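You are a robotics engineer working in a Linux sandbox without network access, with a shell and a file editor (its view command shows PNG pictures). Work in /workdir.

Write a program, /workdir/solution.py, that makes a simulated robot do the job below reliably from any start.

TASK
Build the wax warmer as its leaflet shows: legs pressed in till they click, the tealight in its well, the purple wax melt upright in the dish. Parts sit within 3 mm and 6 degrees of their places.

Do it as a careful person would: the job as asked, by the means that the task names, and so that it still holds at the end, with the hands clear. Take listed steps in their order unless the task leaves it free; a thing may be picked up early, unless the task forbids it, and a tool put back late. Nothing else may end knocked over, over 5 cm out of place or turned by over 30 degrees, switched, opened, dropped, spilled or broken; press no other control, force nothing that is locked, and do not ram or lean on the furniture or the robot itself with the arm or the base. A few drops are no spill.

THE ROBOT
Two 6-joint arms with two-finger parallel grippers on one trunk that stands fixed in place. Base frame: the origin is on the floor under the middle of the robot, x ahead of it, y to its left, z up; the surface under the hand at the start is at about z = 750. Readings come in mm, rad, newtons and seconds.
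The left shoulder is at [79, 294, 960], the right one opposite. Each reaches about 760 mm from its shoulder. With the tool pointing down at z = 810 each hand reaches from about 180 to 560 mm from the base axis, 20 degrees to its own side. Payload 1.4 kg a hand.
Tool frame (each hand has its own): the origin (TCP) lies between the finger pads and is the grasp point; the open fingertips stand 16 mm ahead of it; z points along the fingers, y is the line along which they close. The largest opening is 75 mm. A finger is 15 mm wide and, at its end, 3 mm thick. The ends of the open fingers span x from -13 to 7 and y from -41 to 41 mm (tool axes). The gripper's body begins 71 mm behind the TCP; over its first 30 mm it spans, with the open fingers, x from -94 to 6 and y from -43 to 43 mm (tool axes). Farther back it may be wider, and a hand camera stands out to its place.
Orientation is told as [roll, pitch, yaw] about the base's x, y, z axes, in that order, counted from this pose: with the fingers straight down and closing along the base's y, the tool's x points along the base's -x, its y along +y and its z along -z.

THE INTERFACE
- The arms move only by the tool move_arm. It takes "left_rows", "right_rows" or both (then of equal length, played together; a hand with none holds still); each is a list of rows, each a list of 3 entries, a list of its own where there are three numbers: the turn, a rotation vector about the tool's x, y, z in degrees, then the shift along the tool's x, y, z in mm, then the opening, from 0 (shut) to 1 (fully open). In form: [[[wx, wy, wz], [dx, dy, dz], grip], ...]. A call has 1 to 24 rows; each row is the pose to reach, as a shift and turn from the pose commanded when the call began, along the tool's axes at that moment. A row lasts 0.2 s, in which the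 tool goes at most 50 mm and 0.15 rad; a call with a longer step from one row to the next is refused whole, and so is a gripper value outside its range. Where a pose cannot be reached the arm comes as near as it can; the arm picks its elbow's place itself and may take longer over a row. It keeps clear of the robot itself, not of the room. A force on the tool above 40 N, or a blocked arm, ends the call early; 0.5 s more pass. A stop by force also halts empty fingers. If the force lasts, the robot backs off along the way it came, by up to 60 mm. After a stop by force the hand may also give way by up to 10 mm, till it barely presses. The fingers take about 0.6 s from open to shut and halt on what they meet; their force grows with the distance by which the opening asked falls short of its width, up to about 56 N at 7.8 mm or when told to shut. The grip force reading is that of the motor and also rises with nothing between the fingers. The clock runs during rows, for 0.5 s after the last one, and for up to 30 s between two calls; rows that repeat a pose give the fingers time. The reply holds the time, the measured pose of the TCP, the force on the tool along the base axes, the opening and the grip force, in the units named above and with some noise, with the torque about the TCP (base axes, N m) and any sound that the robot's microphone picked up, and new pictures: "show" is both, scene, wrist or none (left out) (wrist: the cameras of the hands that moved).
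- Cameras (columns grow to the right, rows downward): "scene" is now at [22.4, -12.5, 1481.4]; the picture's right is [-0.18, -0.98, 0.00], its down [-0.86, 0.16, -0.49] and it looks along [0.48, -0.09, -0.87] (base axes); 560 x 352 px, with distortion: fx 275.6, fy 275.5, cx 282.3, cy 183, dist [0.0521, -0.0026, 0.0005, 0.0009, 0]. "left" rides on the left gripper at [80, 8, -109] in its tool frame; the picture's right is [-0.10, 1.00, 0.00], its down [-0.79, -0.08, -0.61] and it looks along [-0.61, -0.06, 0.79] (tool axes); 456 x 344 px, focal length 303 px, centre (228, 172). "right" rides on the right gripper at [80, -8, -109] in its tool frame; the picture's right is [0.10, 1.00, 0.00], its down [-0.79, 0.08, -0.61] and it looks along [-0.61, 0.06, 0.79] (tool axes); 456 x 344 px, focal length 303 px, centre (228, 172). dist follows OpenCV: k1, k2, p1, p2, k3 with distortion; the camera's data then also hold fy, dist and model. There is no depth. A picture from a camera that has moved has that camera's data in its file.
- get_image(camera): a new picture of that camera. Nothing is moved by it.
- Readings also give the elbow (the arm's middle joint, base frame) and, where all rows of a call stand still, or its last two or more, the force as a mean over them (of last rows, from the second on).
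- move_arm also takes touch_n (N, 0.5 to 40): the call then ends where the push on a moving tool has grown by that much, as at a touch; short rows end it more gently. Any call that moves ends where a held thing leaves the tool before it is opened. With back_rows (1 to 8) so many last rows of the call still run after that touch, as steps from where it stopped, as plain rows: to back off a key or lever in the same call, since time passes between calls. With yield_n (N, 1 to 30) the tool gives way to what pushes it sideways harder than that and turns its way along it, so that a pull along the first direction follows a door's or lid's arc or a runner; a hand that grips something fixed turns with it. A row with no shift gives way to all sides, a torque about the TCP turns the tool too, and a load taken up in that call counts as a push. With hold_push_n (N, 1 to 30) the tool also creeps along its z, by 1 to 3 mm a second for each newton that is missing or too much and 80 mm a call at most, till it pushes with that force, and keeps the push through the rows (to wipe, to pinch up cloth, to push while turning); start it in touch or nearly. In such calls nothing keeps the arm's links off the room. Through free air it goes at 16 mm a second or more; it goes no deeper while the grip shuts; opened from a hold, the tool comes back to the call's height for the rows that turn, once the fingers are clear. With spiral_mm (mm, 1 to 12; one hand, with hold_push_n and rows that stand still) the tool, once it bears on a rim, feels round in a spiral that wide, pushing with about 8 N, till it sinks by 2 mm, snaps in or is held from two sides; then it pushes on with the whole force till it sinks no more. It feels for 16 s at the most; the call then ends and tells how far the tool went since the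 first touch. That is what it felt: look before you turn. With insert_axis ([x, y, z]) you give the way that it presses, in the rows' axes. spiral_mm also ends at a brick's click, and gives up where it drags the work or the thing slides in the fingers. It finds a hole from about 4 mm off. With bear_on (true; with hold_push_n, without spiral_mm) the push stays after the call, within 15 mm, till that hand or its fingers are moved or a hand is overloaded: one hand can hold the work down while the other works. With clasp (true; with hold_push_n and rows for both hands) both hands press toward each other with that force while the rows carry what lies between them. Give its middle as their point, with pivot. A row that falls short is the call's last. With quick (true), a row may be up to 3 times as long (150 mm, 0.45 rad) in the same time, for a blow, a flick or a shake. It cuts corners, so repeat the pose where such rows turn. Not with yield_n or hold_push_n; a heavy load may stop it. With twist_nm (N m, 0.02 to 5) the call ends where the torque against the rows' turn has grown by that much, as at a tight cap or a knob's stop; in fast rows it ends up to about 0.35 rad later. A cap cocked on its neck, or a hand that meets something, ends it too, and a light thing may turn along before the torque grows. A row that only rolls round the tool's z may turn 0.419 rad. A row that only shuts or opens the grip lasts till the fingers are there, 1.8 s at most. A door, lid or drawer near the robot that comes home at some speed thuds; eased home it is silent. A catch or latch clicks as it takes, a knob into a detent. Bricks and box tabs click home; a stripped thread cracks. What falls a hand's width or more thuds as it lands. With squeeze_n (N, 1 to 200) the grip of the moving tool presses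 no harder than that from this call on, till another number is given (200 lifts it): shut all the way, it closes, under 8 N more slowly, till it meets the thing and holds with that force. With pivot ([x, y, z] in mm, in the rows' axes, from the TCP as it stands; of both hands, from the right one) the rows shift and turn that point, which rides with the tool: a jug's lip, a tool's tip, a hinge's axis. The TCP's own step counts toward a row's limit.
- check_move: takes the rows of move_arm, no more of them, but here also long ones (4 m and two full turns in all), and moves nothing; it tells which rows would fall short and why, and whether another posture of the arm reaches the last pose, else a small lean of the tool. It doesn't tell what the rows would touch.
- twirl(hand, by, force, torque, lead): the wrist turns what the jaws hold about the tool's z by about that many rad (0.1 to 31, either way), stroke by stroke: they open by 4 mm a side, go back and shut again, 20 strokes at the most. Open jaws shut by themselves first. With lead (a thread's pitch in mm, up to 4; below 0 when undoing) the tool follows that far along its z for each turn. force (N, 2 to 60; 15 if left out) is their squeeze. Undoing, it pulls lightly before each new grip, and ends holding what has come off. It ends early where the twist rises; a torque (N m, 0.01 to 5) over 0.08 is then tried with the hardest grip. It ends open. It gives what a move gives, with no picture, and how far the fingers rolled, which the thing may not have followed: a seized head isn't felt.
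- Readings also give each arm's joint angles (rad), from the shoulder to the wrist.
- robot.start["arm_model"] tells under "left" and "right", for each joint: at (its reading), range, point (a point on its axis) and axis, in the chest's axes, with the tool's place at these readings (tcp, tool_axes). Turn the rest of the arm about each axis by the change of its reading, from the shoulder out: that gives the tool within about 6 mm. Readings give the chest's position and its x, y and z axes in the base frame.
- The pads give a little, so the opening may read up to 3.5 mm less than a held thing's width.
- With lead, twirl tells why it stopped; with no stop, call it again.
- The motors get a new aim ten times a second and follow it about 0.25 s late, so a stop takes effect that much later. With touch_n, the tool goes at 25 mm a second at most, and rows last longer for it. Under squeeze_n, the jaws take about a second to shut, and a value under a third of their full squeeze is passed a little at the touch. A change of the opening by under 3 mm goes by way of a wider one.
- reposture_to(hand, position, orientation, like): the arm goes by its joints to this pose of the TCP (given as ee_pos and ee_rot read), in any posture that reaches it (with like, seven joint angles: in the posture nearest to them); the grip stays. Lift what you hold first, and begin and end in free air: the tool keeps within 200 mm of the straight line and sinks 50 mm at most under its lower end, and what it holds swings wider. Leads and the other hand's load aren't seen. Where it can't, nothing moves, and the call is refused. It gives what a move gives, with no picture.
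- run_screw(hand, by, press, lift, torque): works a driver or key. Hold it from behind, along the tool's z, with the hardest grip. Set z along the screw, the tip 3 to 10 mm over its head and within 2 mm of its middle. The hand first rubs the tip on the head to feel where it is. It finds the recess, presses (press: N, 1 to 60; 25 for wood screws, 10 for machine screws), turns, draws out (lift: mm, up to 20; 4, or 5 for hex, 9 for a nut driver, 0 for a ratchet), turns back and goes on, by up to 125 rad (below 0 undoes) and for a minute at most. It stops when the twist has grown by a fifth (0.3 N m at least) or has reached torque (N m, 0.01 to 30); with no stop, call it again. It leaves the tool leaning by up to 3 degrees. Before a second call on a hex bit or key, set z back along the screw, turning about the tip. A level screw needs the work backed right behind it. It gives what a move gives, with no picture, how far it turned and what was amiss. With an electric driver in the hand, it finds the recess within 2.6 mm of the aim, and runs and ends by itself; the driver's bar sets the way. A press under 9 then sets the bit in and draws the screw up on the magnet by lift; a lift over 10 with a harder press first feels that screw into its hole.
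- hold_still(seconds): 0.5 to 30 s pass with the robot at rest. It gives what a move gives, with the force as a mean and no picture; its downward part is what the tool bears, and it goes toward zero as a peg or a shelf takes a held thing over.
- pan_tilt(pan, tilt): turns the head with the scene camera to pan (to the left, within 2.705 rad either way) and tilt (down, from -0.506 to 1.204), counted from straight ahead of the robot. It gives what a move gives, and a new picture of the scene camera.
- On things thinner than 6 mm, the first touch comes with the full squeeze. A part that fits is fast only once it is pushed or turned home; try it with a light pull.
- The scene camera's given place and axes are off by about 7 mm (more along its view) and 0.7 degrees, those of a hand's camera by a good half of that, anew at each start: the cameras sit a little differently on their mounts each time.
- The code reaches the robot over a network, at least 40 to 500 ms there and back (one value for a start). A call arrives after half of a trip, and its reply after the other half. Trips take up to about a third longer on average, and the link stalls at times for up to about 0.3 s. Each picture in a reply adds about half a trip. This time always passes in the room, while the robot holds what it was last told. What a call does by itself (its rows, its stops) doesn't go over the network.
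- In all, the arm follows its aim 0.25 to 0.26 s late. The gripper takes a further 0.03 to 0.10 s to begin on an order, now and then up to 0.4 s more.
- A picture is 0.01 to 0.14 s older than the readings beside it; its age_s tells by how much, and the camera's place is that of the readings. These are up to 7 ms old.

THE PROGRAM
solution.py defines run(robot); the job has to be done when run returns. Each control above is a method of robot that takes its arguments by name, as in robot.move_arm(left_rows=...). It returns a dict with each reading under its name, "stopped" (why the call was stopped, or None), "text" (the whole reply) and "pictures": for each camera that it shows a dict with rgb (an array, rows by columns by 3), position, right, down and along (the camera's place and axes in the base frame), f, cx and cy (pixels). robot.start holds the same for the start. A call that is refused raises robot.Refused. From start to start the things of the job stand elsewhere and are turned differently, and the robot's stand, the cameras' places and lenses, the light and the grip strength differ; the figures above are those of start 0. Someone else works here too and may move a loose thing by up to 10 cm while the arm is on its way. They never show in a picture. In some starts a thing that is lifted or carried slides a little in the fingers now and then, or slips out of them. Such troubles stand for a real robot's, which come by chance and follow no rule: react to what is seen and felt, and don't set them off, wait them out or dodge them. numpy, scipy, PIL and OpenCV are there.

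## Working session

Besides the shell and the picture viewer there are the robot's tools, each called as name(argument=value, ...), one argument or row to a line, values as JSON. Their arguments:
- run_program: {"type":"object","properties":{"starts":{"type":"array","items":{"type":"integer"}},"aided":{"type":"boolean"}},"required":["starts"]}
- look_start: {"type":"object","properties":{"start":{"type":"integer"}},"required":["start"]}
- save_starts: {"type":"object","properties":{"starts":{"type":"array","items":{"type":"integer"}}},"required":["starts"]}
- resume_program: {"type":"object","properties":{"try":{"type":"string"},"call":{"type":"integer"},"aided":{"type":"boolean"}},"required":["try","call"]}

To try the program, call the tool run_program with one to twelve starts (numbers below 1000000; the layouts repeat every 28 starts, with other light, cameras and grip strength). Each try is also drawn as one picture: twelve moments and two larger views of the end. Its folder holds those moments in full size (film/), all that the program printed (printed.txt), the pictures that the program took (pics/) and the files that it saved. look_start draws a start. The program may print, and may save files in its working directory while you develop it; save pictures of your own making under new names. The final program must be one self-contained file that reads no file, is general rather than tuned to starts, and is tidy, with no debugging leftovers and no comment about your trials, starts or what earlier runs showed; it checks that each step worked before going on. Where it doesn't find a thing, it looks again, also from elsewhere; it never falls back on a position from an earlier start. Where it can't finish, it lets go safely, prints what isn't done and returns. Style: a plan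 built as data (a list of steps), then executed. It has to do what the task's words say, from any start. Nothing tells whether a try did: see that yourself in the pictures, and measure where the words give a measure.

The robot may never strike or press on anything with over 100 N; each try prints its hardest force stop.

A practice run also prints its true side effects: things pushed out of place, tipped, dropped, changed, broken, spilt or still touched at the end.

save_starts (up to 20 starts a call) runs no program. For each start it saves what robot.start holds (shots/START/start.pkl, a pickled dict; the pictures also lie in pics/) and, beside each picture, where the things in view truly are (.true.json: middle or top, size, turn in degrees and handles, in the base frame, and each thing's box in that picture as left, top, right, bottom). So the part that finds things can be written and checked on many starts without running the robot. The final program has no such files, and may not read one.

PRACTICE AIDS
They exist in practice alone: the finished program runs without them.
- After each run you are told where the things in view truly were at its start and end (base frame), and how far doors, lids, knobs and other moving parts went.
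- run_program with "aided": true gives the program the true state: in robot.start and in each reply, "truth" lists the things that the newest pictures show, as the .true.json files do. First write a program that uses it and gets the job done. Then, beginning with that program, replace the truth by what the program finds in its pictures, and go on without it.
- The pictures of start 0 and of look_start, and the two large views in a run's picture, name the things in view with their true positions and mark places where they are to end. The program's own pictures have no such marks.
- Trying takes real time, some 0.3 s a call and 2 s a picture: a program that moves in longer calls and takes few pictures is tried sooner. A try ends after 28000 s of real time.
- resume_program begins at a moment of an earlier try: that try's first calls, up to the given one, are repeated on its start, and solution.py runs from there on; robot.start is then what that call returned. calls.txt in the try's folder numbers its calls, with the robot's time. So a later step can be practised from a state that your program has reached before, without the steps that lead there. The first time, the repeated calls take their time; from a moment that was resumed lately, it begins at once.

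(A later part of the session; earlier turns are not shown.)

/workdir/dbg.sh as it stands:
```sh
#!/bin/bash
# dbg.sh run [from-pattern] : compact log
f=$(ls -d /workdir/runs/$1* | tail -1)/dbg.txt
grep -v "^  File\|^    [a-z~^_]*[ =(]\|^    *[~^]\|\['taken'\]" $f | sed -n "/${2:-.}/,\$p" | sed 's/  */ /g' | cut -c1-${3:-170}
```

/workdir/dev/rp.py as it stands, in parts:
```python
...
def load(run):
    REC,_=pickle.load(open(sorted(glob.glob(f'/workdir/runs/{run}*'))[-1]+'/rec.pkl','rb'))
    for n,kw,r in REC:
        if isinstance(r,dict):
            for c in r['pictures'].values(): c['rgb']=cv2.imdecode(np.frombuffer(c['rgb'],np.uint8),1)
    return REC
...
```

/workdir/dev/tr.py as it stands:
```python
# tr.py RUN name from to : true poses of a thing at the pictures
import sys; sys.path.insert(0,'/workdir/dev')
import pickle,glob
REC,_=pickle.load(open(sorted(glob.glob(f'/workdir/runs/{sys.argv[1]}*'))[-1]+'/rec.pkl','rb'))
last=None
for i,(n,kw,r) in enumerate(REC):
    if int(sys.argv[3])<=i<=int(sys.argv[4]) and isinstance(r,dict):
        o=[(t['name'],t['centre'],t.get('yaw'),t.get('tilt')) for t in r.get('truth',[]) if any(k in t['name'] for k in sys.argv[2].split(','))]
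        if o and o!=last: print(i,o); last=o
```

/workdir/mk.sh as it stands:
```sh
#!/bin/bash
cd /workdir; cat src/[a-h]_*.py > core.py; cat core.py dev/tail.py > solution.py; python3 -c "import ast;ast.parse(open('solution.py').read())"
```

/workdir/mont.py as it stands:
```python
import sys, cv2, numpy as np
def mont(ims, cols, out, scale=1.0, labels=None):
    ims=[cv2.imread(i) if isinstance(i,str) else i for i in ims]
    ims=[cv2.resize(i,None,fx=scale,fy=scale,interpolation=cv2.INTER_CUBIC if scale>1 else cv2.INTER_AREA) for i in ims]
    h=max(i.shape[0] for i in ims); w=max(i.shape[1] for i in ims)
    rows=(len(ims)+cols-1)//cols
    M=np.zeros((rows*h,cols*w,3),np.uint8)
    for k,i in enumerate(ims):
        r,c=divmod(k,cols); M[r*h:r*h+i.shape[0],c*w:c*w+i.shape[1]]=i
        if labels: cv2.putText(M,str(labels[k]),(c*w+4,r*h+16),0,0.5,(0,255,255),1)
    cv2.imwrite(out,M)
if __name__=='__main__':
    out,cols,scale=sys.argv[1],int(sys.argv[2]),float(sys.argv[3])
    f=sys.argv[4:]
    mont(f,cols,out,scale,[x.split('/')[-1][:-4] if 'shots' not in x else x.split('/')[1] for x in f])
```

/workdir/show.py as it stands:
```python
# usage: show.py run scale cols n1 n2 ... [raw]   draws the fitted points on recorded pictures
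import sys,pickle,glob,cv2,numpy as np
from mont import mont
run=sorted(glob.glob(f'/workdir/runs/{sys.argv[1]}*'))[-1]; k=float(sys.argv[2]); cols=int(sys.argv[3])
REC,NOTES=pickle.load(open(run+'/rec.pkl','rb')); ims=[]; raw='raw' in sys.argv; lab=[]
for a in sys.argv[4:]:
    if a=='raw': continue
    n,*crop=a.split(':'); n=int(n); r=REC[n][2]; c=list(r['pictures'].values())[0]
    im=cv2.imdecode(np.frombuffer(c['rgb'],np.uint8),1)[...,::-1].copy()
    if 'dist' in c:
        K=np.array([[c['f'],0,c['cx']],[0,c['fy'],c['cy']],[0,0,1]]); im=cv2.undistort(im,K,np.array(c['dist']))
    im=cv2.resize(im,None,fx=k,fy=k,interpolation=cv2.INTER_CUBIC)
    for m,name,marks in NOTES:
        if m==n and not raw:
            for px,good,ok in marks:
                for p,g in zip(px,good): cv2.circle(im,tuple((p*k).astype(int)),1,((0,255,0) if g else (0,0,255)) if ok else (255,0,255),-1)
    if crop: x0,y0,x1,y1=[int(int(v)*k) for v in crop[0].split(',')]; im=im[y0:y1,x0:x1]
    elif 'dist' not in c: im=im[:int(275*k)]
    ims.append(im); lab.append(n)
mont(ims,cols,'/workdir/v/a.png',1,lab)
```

```bash
cd /workdir; for s in 261 269 263; do echo "== $s"; ./dbg.sh 046_start$s "." 130 | grep "GRASP\|MISHAP\|WEIGH\|INJECT [df]" | awk '!(/WEIGH/ && $4<3.0)' | head -32; done
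```

```text
== 261
GRASP tealight in its well right pitch 25 h 26 head 30 q [ 0.6 0.3 2.4 -0. 1.6 0.1] to [ 473.7 -218.2 766.9] cpu 27
GRASP first leg pressed in right pitch 35 h 77 head -4 q [0.4 1. 1. 0.6 1.9 0.4] to [ 493.2 -251. 760.9] cpu 48
INJECT drop leg [ 493.1 -251.2 847. ]
MISHAP the right arm was stopped by an injected drop
 WEIGH leg merit 7.5 middle [ 536.4 -276. 756.7] tilt 86 dir -167 on None cpu 71
GRASP none
GRASP shove right [ 561.3 -253.1 767.8] [ 523.5 -259.1 767.8] tilt 48 head 17 cpu 90
 WEIGH leg merit 4.3 middle [ 537.3 -274.9 755.7] tilt 90 dir 12 on None cpu 110
 WEIGH leg merit 6.2 middle [ 538.1 -274.2 755.7] tilt 90 dir 12 on None cpu 112
GRASP none
GRASP shove right [ 564.5 -251.9 767.8] [ 526.4 -256.9 767.8] tilt 48 head 17 cpu 122
 WEIGH leg merit 5.5 middle [ 537.4 -275.7 755.7] tilt 90 dir 11 on None cpu 141
 WEIGH leg merit 4.3 middle [ 537.2 -275.1 755.7] tilt 90 dir 10 on None cpu 142
GRASP none
GRASP shove right [ 564. -253.6 767.8] [ 525.9 -257.7 767.8] tilt 48 head 17 cpu 156
 WEIGH leg merit 6.9 middle [ 536.8 -276.7 755.8] tilt 90 dir 9 on None cpu 175
GRASP none
GRASP shove right [ 460.8 -291.9 767.8] [ 527.9 -251.6 767.8] tilt 48 head 37 cpu 195
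 WEIGH leg merit 10.7 middle [ 590.7 -266.1 756. ] tilt 92 dir -7 on None cpu 209
 WEIGH leg merit 8.5 middle [ 591.4 -266.4 755.8] tilt 90 dir -8 on None cpu 209
GRASP none
GRASP shove right [ 536.2 -265.1 767.8] [ 570.4 -247.9 767.8] tilt 48 head 17 cpu 218
 WEIGH leg merit 10.0 middle [ 597.6 -243.7 755.9] tilt 90 dir -9 on None cpu 237
GRASP none
GRASP shove right [ 543.1 -250.1 767.8] [ 581.9 -245.8 767.8] tilt 48 head 20 cpu 248
 WEIGH leg merit 8.4 middle [ 603. -241.7 755.7] tilt 90 dir -9 on None cpu 269
GRASP none
MISHAP no hand can get at the leg
 WEIGH leg merit 9.5 middle [ 603.1 -241.9 755.8] tilt 90 dir -9 on None cpu 310
GRASP none
MISHAP no hand can get at the leg
 WEIGH leg merit 10.7 middle [ 602.6 -241.9 755.8] tilt 90 dir -9 on None cpu 334
== 269
GRASP tealight in its well left pitch 30 h 26 head -70 q [ 1.2 1. 1.3 0.4 1.5 -0.1] to [502.8 -84.6 766.8] cpu 25
INJECT drop tealight [503. -85.4 817.8]
MISHAP the left arm was stopped by an injected drop
 WEIGH tealight merit 12.1 middle [502.8 -82.7 775.8] tilt 1 dir 71 on None cpu 38
 WEIGH tealight merit 10.8 middle [502.9 -82.4 774.9] tilt 0 dir 60 on base cpu 42
GRASP first leg pressed in right pitch 35 h 61 head 55 q [ 0.7 0.7 1.7 0.2 1.4 -0.2] to [540.6 -68.6 760.7] cpu 56
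INJECT drop leg [526.5 -43.1 859.8]
MISHAP the right arm was stopped by an injected drop
 WEIGH leg merit 3.9 middle [ 547.5 -107.5 777.4] tilt 82 dir -123 on None cpu 89
 WEIGH leg merit 8.8 middle [ 539.6 -110.3 781.4] tilt 84 dir -118 on None cpu 91
GRASP none
GRASP shove left [ 508.2 -151.3 790.7] [ 526.7 -117. 790.7] tilt 48 head -7 cpu 100
 WEIGH leg merit 6.4 middle [ 554.1 -110.6 773.9] tilt 88 dir -95 on None cpu 118
 WEIGH leg merit 7.0 middle [ 550.9 -109.7 776. ] tilt 89 dir -93 on None cpu 119
GRASP none
GRASP shove right [544.4 -45. 786.7] [529.8 -80.5 786.7] tilt 35 head 1 cpu 130
 WEIGH leg merit 9.2 middle [ 597.7 -118.9 755.8] tilt 90 dir -95 on None cpu 147
 WEIGH leg merit 9.9 middle [ 597.9 -118.6 755.8] tilt 90 dir -95 on None cpu 148
GRASP none
MISHAP no hand can get at the leg
 WEIGH leg merit 10.3 middle [ 597.8 -118.8 755.9] tilt 90 dir -95 on None cpu 202
 WEIGH leg merit 10.3 middle [ 597.9 -118.5 755.9] tilt 90 dir -95 on None cpu 203
GRASP none
MISHAP no hand can get at the leg
 WEIGH leg merit 9.9 middle [ 597.7 -118.6 755.8] tilt 90 dir -95 on None cpu 249
 WEIGH leg merit 9.9 middle [ 597.9 -118.4 755.8] tilt 90 dir -95 on None cpu 250
GRASP none
MISHAP no hand can get at the leg
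 WEIGH leg merit 9.5 middle [ 597.7 -118.3 755.8] tilt 90 dir -95 on None cpu 308
 WEIGH leg merit 9.5 middle [ 597.9 -118. 755.8] tilt 90 dir -95 on None cpu 309
GRASP none
MISHAP no hand can get at the leg
== 263
GRASP tealight in its well right pitch 25 h 26 head 20 q [ 0.3 0.4 2.3 0. 1.6 -0. ] to [ 547.8 -207.5 766.9] cpu 27
GRASP first leg pressed in right pitch 55 h 74 head 14 q [0.5 1.1 1. 0.1 1.8 0.2] to [ 574.7 -239.3 760.7] cpu 41
GRASP second leg pressed in right pitch 50 h 75 head 3 q [0.5 1. 1. 0.2 1.9 0.3] to [ 558. -172. 760.6] cpu 62
GRASP third leg pressed in right pitch 45 h 60 head 13 q [0.3 1. 1.1 0.2 1.6 0.1] to [ 505.4 -221.1 760.7] cpu 85
INJECT drop leg [ 508.2 -219.6 849.8]
MISHAP the right arm was stopped by an injected drop
 WEIGH leg merit 3.0 middle [ 606.3 -209.5 765. ] tilt 69 dir 126 on None cpu 234
 WEIGH leg merit 3.4 middle [ 606. -206.7 765.5] tilt 111 dir -38 on None cpu 252
GRASP none
MISHAP no hand can get at the leg
 WEIGH leg merit 3.4 middle [ 598.9 -209.2 764.7] tilt 71 dir 142 on None cpu 341
 WEIGH leg merit 3.3 middle [ 578.6 -205.6 768.2] tilt 74 dir 150 on None cpu 439
 WEIGH leg merit 3.0 middle [ 588.7 -232. 755.7] tilt 90 dir -166 on None cpu 464
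MISHAP cannot find the leg
 WEIGH leg merit 3.3 middle [ 601.7 -228.7 756.4] tilt 86 dir -167 on None cpu 500
GRASP none
MISHAP no hand can get at the leg
 WEIGH leg merit 4.4 middle [ 605.9 -204.9 765.9] tilt 111 dir -37 on None cpu 802
GRASP none
MISHAP no hand can get at the leg
 WEIGH leg merit 3.2 middle [ 607.6 -203.5 766. ] tilt 112 dir -38 on None cpu 912
 WEIGH leg merit 3.1 middle [ 562. -196.6 773.3] tilt 101 dir -12 on None cpu 919
 WEIGH leg merit 3.9 middle [ 607.5 -203.3 765.9] tilt 112 dir -38 on None cpu 944
GRASP none
MISHAP no hand can get at the leg
 WEIGH leg merit 3.1 middle [ 600.3 -212.5 763.9] tilt 71 dir 141 on None cpu 1042
 WEIGH leg merit 3.3 middle [ 675.3 -125.5 752.7] tilt 94 dir 6 on None cpu 1057
 WEIGH leg merit 4.2 middle [ 674.9 -126.2 755.6] tilt 90 dir 6 on None cpu 1102
 WEIGH leg merit 3.1 middle [ 674.9 -126.1 755.6] tilt 90 dir 6 on None cpu 1103
 WEIGH leg merit 3.0 middle [ 593.5 -196.5 772. ] tilt 113 dir -88 on None cpu 1133
 WEIGH leg merit 3.4 middle [ 592.7 -195.3 772.4] tilt 67 dir 91 on None cpu 1134
 WEIGH leg merit 9.9 middle [ 567.2 -185.8 778.2] tilt 91 dir 9 on None cpu 1201
```

```bash
cd /workdir && for s in 261 269 263; do ./dbg.sh 046_start$s "." 130 | grep -A4 "^find" | grep "pic #.* s " | head -2; ./dbg.sh 046_start$s "." 130 | grep -B2 -m2 "WEIGH" | grep pic | cut -c1-14; done
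```

```text
 pic #127 s [wood 0.71 0.28] [None 0.78 0.31]
 pic #155 s [wood 0.69 0.28] [None 0.81 0.31]
 pic #133 r ba
 pic #134 l ba
 pic #59 s [wax 1.00 0.00] [None 0.18 0.17]
 pic #101 s [wood 0.62 0.35] [None 0.58 0.40]
 pic #65 r bas
 pic #66 l bas
 pic #239 s [wood 0.08 0.08] [None 0.30 0.24]
 pic #424 s [wood 0.09 0.09] [None 0.30 0.25]
 pic #245 r ba
 pic #246 l ba
 pic #254 r ba
```

```bash
cd /workdir && python3 show.py 046_start261 1.0 3 127:150,30,450,260 133 134 raw && cp v/a.png v/b1.png && N=$(./dbg.sh 046_start269 "INJECT drop leg" 130 | grep -B2 "WEIGH" | grep pic | awk '{print $2}' | tr -d '#' | uniq | sed -n '1p;2p;5p' | tr '\n' ' ') && echo $N && python3 show.py 046_start269 1.0 3 $N raw && cp v/a.png v/b2.png && python3 show.py 046_start263 1.0 3 239:150,30,450,260 245 246 raw && python3 -c "
import cv2,numpy as np
ims=[cv2.imread('/workdir/v/'+n) for n in ('b1.png','b2.png','a.png')]
w=max(i.shape[1] for i in ims); cv2.imwrite('/workdir/v/a.png',np.vstack([np.pad(i,((0,0),(0,w-i.shape[1]),(0,0))) for i in ims]))"; python3 dev/tr.py 046_start263 "warmer leg" 225 260 | cut -c1-200 | tail -3; python3 dev/tr.py 046_start261 "warmer leg" 115 400 | cut -c1-70 | uniq -f1 | head -20
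```

```text
108 109 146
227 [('warmer leg', [566.0, -230.0, 810.0], 51.0, 0), ('warmer leg', [549.0, -161.0, 810.0], 104.0, 0), ('warmer leg', [644.0, -94.0, 836.0], 95.0, 2)]
229 [('warmer leg', [566.0, -230.0, 810.0], 51.0, 0), ('warmer leg', [549.0, -161.0, 810.0], 104.0, 0), ('warmer leg', [494.0, -210.0, 857.0], 94.0, 1)]
232 [('warmer leg', [566.0, -230.0, 810.0], 51.0, 0), ('warmer leg', [549.0, -161.0, 810.0], 104.0, 0), ('warmer leg', [560.0, -172.0, 778.0], -80.0, 90)]
115 [('warmer leg', [595.0, -90.0, 835.0], 85.0, 2), ('warmer leg', [5
117 [('warmer leg', [482.0, -261.0, 859.0], 97.0, 1), ('warmer leg', [
119 [('warmer leg', [482.0, -262.0, 859.0], 97.0, 1), ('warmer leg', [
120 [('warmer leg', [530.0, -284.0, 756.0], 102.0, 90), ('warmer leg',
150 [('warmer leg', [530.0, -284.0, 756.0], 101.0, 90), ('warmer leg',
178 [('warmer leg', [530.0, -284.0, 756.0], 100.0, 90), ('warmer leg',
179 [('warmer leg', [530.0, -285.0, 756.0], 100.0, 90), ('warmer leg',
207 [('warmer leg', [529.0, -287.0, 756.0], 97.0, 90), ('warmer leg', 
234 [('warmer leg', [566.0, -279.0, 756.0], 90.0, 90), ('warmer leg', 
235 [('warmer leg', [583.0, -277.0, 756.0], 81.0, 90), ('warmer leg', 
262 [('warmer leg', [583.0, -276.0, 756.0], 81.0, 90), ('warmer leg', 
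263 [('warmer leg', [590.0, -256.0, 756.0], -99.0, 90), ('warmer leg',
264 [('warmer leg', [591.0, -255.0, 756.0], -99.0, 90), ('warmer leg',
291 [('warmer leg', [596.0, -253.0, 756.0], -100.0, 90), ('warmer leg'
292 [('warmer leg', [595.0, -253.0, 756.0], -100.0, 90), ('warmer leg'
```

View /workdir/v/a.png

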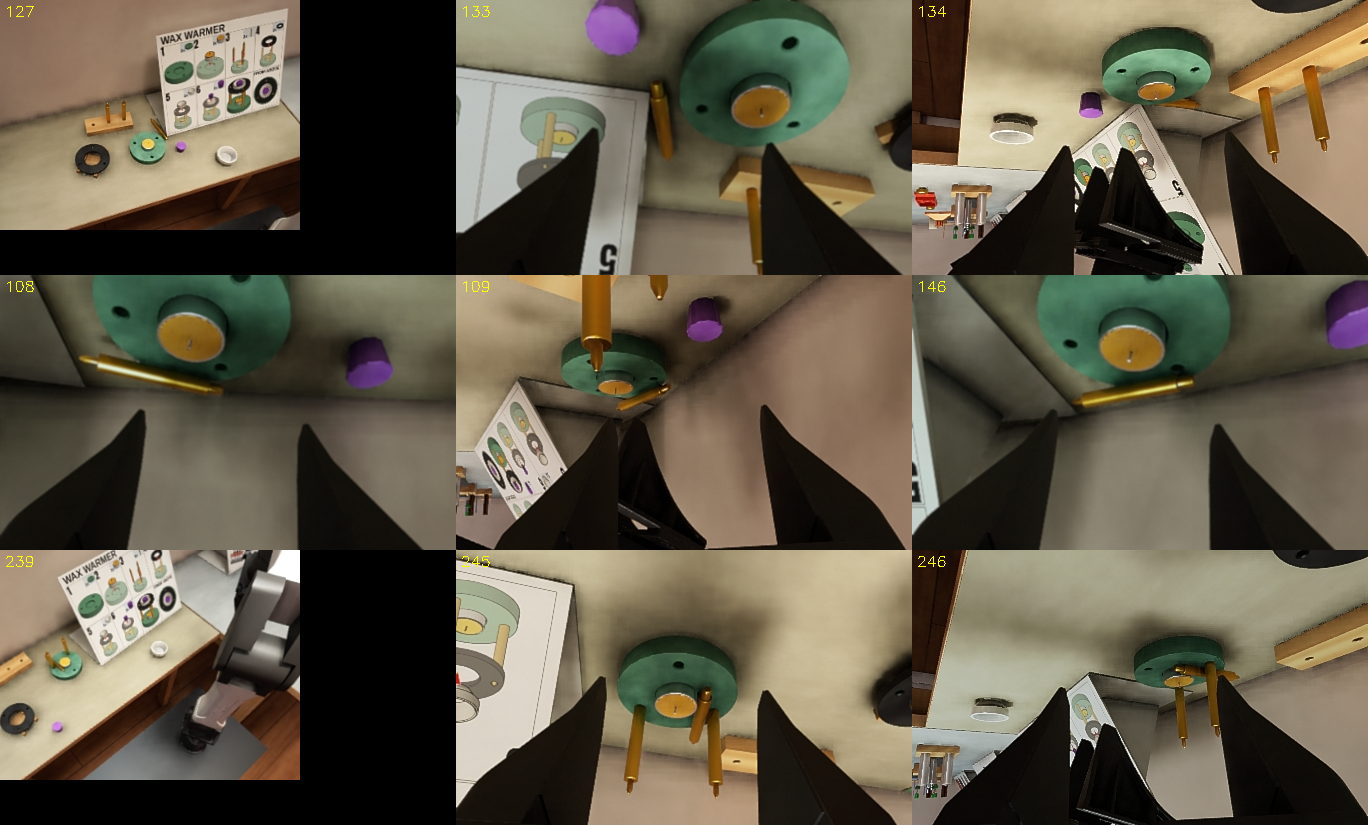

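```bash
cd /workdir && ./mk.sh; ls dev shots | tr '\n' ' '; echo; ls shots/0 shots/0/pics 2>/dev/null | tr '\n' ' '; python3 - <<'EOF'
import json,glob
f=glob.glob('/workdir/shots/9/pics/*scene.true.json')[0]; d=json.load(open(f)); print(type(d)); print((d if isinstance(d,list) else list(d.items()))[:2])
EOF
grep -l "def synth\|Job(" dev/*.py
```

```text
dev: ana.py arm_overlay.py colours.py drops.py e1.py e2.py e3.py e4.py e5.py e6.py extremes.py f1.py f2.py f3.py f4.py f5.py f6.py final.py first.sh first_fit.py fit0.py fits.pkl fits2.pkl flips.py g1.py g2.py g3.py grasph.py heights.py k0.py kin.py lib0.py lib1.py mc.py mcdraw.py plans.py r1.py replay.py rp.py slips.py survey1.py t1.py tail.py tr.py truth.py x1.py x1a.py  shots: 0 1 10 100 101 11 112 113 114 115 116 117 118 119 12 120 121 122 123 124 125 126 127 128 129 13 14 140 141 142 143 144 145 146 147 148 149 15 150 151 152 153 154 155 156 157 16 17 2 3 4 40 42 43 44 45 5 6 7 70 8 84 85 86 87 88 89 9 90 91 92 93 94 95 96 97 98 99 
shots/0: pics start.pkl  shots/0/pics: 000_left.json 000_left.png 000_left.true.json 000_right.json 000_right.png 000_right.true.json 000_scene.json 000_scene.png 000_scene.true.json <class 'dict'>
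[('time_s', 0.0), ('things', [{'name': 'warmer base', 'centre': [468.0, -224.0, 761.0], 'size': [110.0, 110.0, 22.0], 'yaw': 87.0, 'tilt': 0, 'foot_top_z': [750.0, 772.0], 'box': [277, 156, 304, 182]}, {'name': 'beeswax tealight', 'centre': [329.0, -125.0, 758.0], 'size': [38.0, 38.0, 16.0], 'yaw': -131.0, 'tilt': 0, 'foot_top_z': [750.0, 766.0], 'box': [274, 201, 285, 212]}, {'name': 'dish ring', 'centre': [478.0, -54.0, 768.0], 'size': [102.0, 102.0, 8.0], 'yaw': -105.0, 'tilt': 0, 'foot_top_z': [764.0, 772.0], 'box': [242, 168, 262, 190]}, {'name': 'warmer dish', 'centre': [364.0, -437.0, 763.0], 'size': [58.0, 58.0, 26.0], 'yaw': -65.0, 'tilt': 0, 'foot_top_z': [750.0, 776.0], 'box': [343, 167, 359, 180]}, {'name': 'wax melt', 'centre': [437.0, -321.0, 762.0], 'size': [30.0, 30.0, 24.0], 'yaw': 167.0, 'tilt': 0, 'foot_top_z': [750.0, 774.0], 'box': [312, 164, 317, 172]}, {'name': 'warmer leg', 'centre': [599.0, -86.0, 810.0], 'size': [12.0, 12.0, 98.0], 'yaw': 85.0, 'tilt': 0, 'foot_top_z': [761.0, 859.0], 'box': [244, 139, 250, 154]}, {'name': 'warmer leg', 'centre': [594.0, -136.0, 810.0], 'size': [12.0, 12.0, 98.0], 'yaw': 85.0, 'tilt': 0, 'foot_top_z': [761.0, 859.0], 'box': [257, 136, 262, 152]}, {'name': 'warmer leg', 'centre': [590.0, -186.0, 810.0], 'size': [12.0, 12.0, 98.0], 'yaw': 85.0, 'tilt': 0, 'foot_top_z': [761.0, 859.0], 'box': [269, 134, 273, 149]}, {'name': 'ring rest', 'centre': [478.0, -54.0, 757.0], 'size': [64.0, 100.0, 14.0], 'yaw': -125.0, 'tilt': 0, 'foot_top_z': [750.0, 764.0], 'box': [244, 170, 261, 193]}, {'name': 'wick pin', 'centre': [279.0, 371.0, 807.0], 'size': [12.0, 12.0, 98.0], 'yaw': 90.0, 'tilt': 1, 'foot_top_z': [758.0, 856.0], 'box': [110, 265, 131, 272]}, {'name': 'pin block', 'centre': [280.0, 370.0, 767.0], 'size': [56.0, 56.0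, 34.0], 'yaw': -90.0, 'tilt': 0, 'foot_top_z': [750.0, 784.0], 'box': [119, 258, 146, 286]}, {'name': 'leg block', 'centre': [594.0, -136.0, 761.0], 'size': [150.0, 56.0, 22.0], 'yaw': -95.0, 'tilt': 0, 'foot_top_z': [750.0, 772.0], 'box': [242, 142, 279, 162]}, {'name': 'wax warmer leaflet', 'centre': [592.0, -507.0, 883.0], 'size': [420.0, 193.0, 265.0], 'yaw': -89.0, 'tilt': 0, 'foot_top_z': [750.0, 1015.0], 'box': [288, 54, 399, 160]}])]
dev/arm_overlay.py
dev/first_fit.py
dev/plans.py
dev/survey1.py
dev/t1.py
dev/tail.py
dev/x1.py
dev/x1a.py
```

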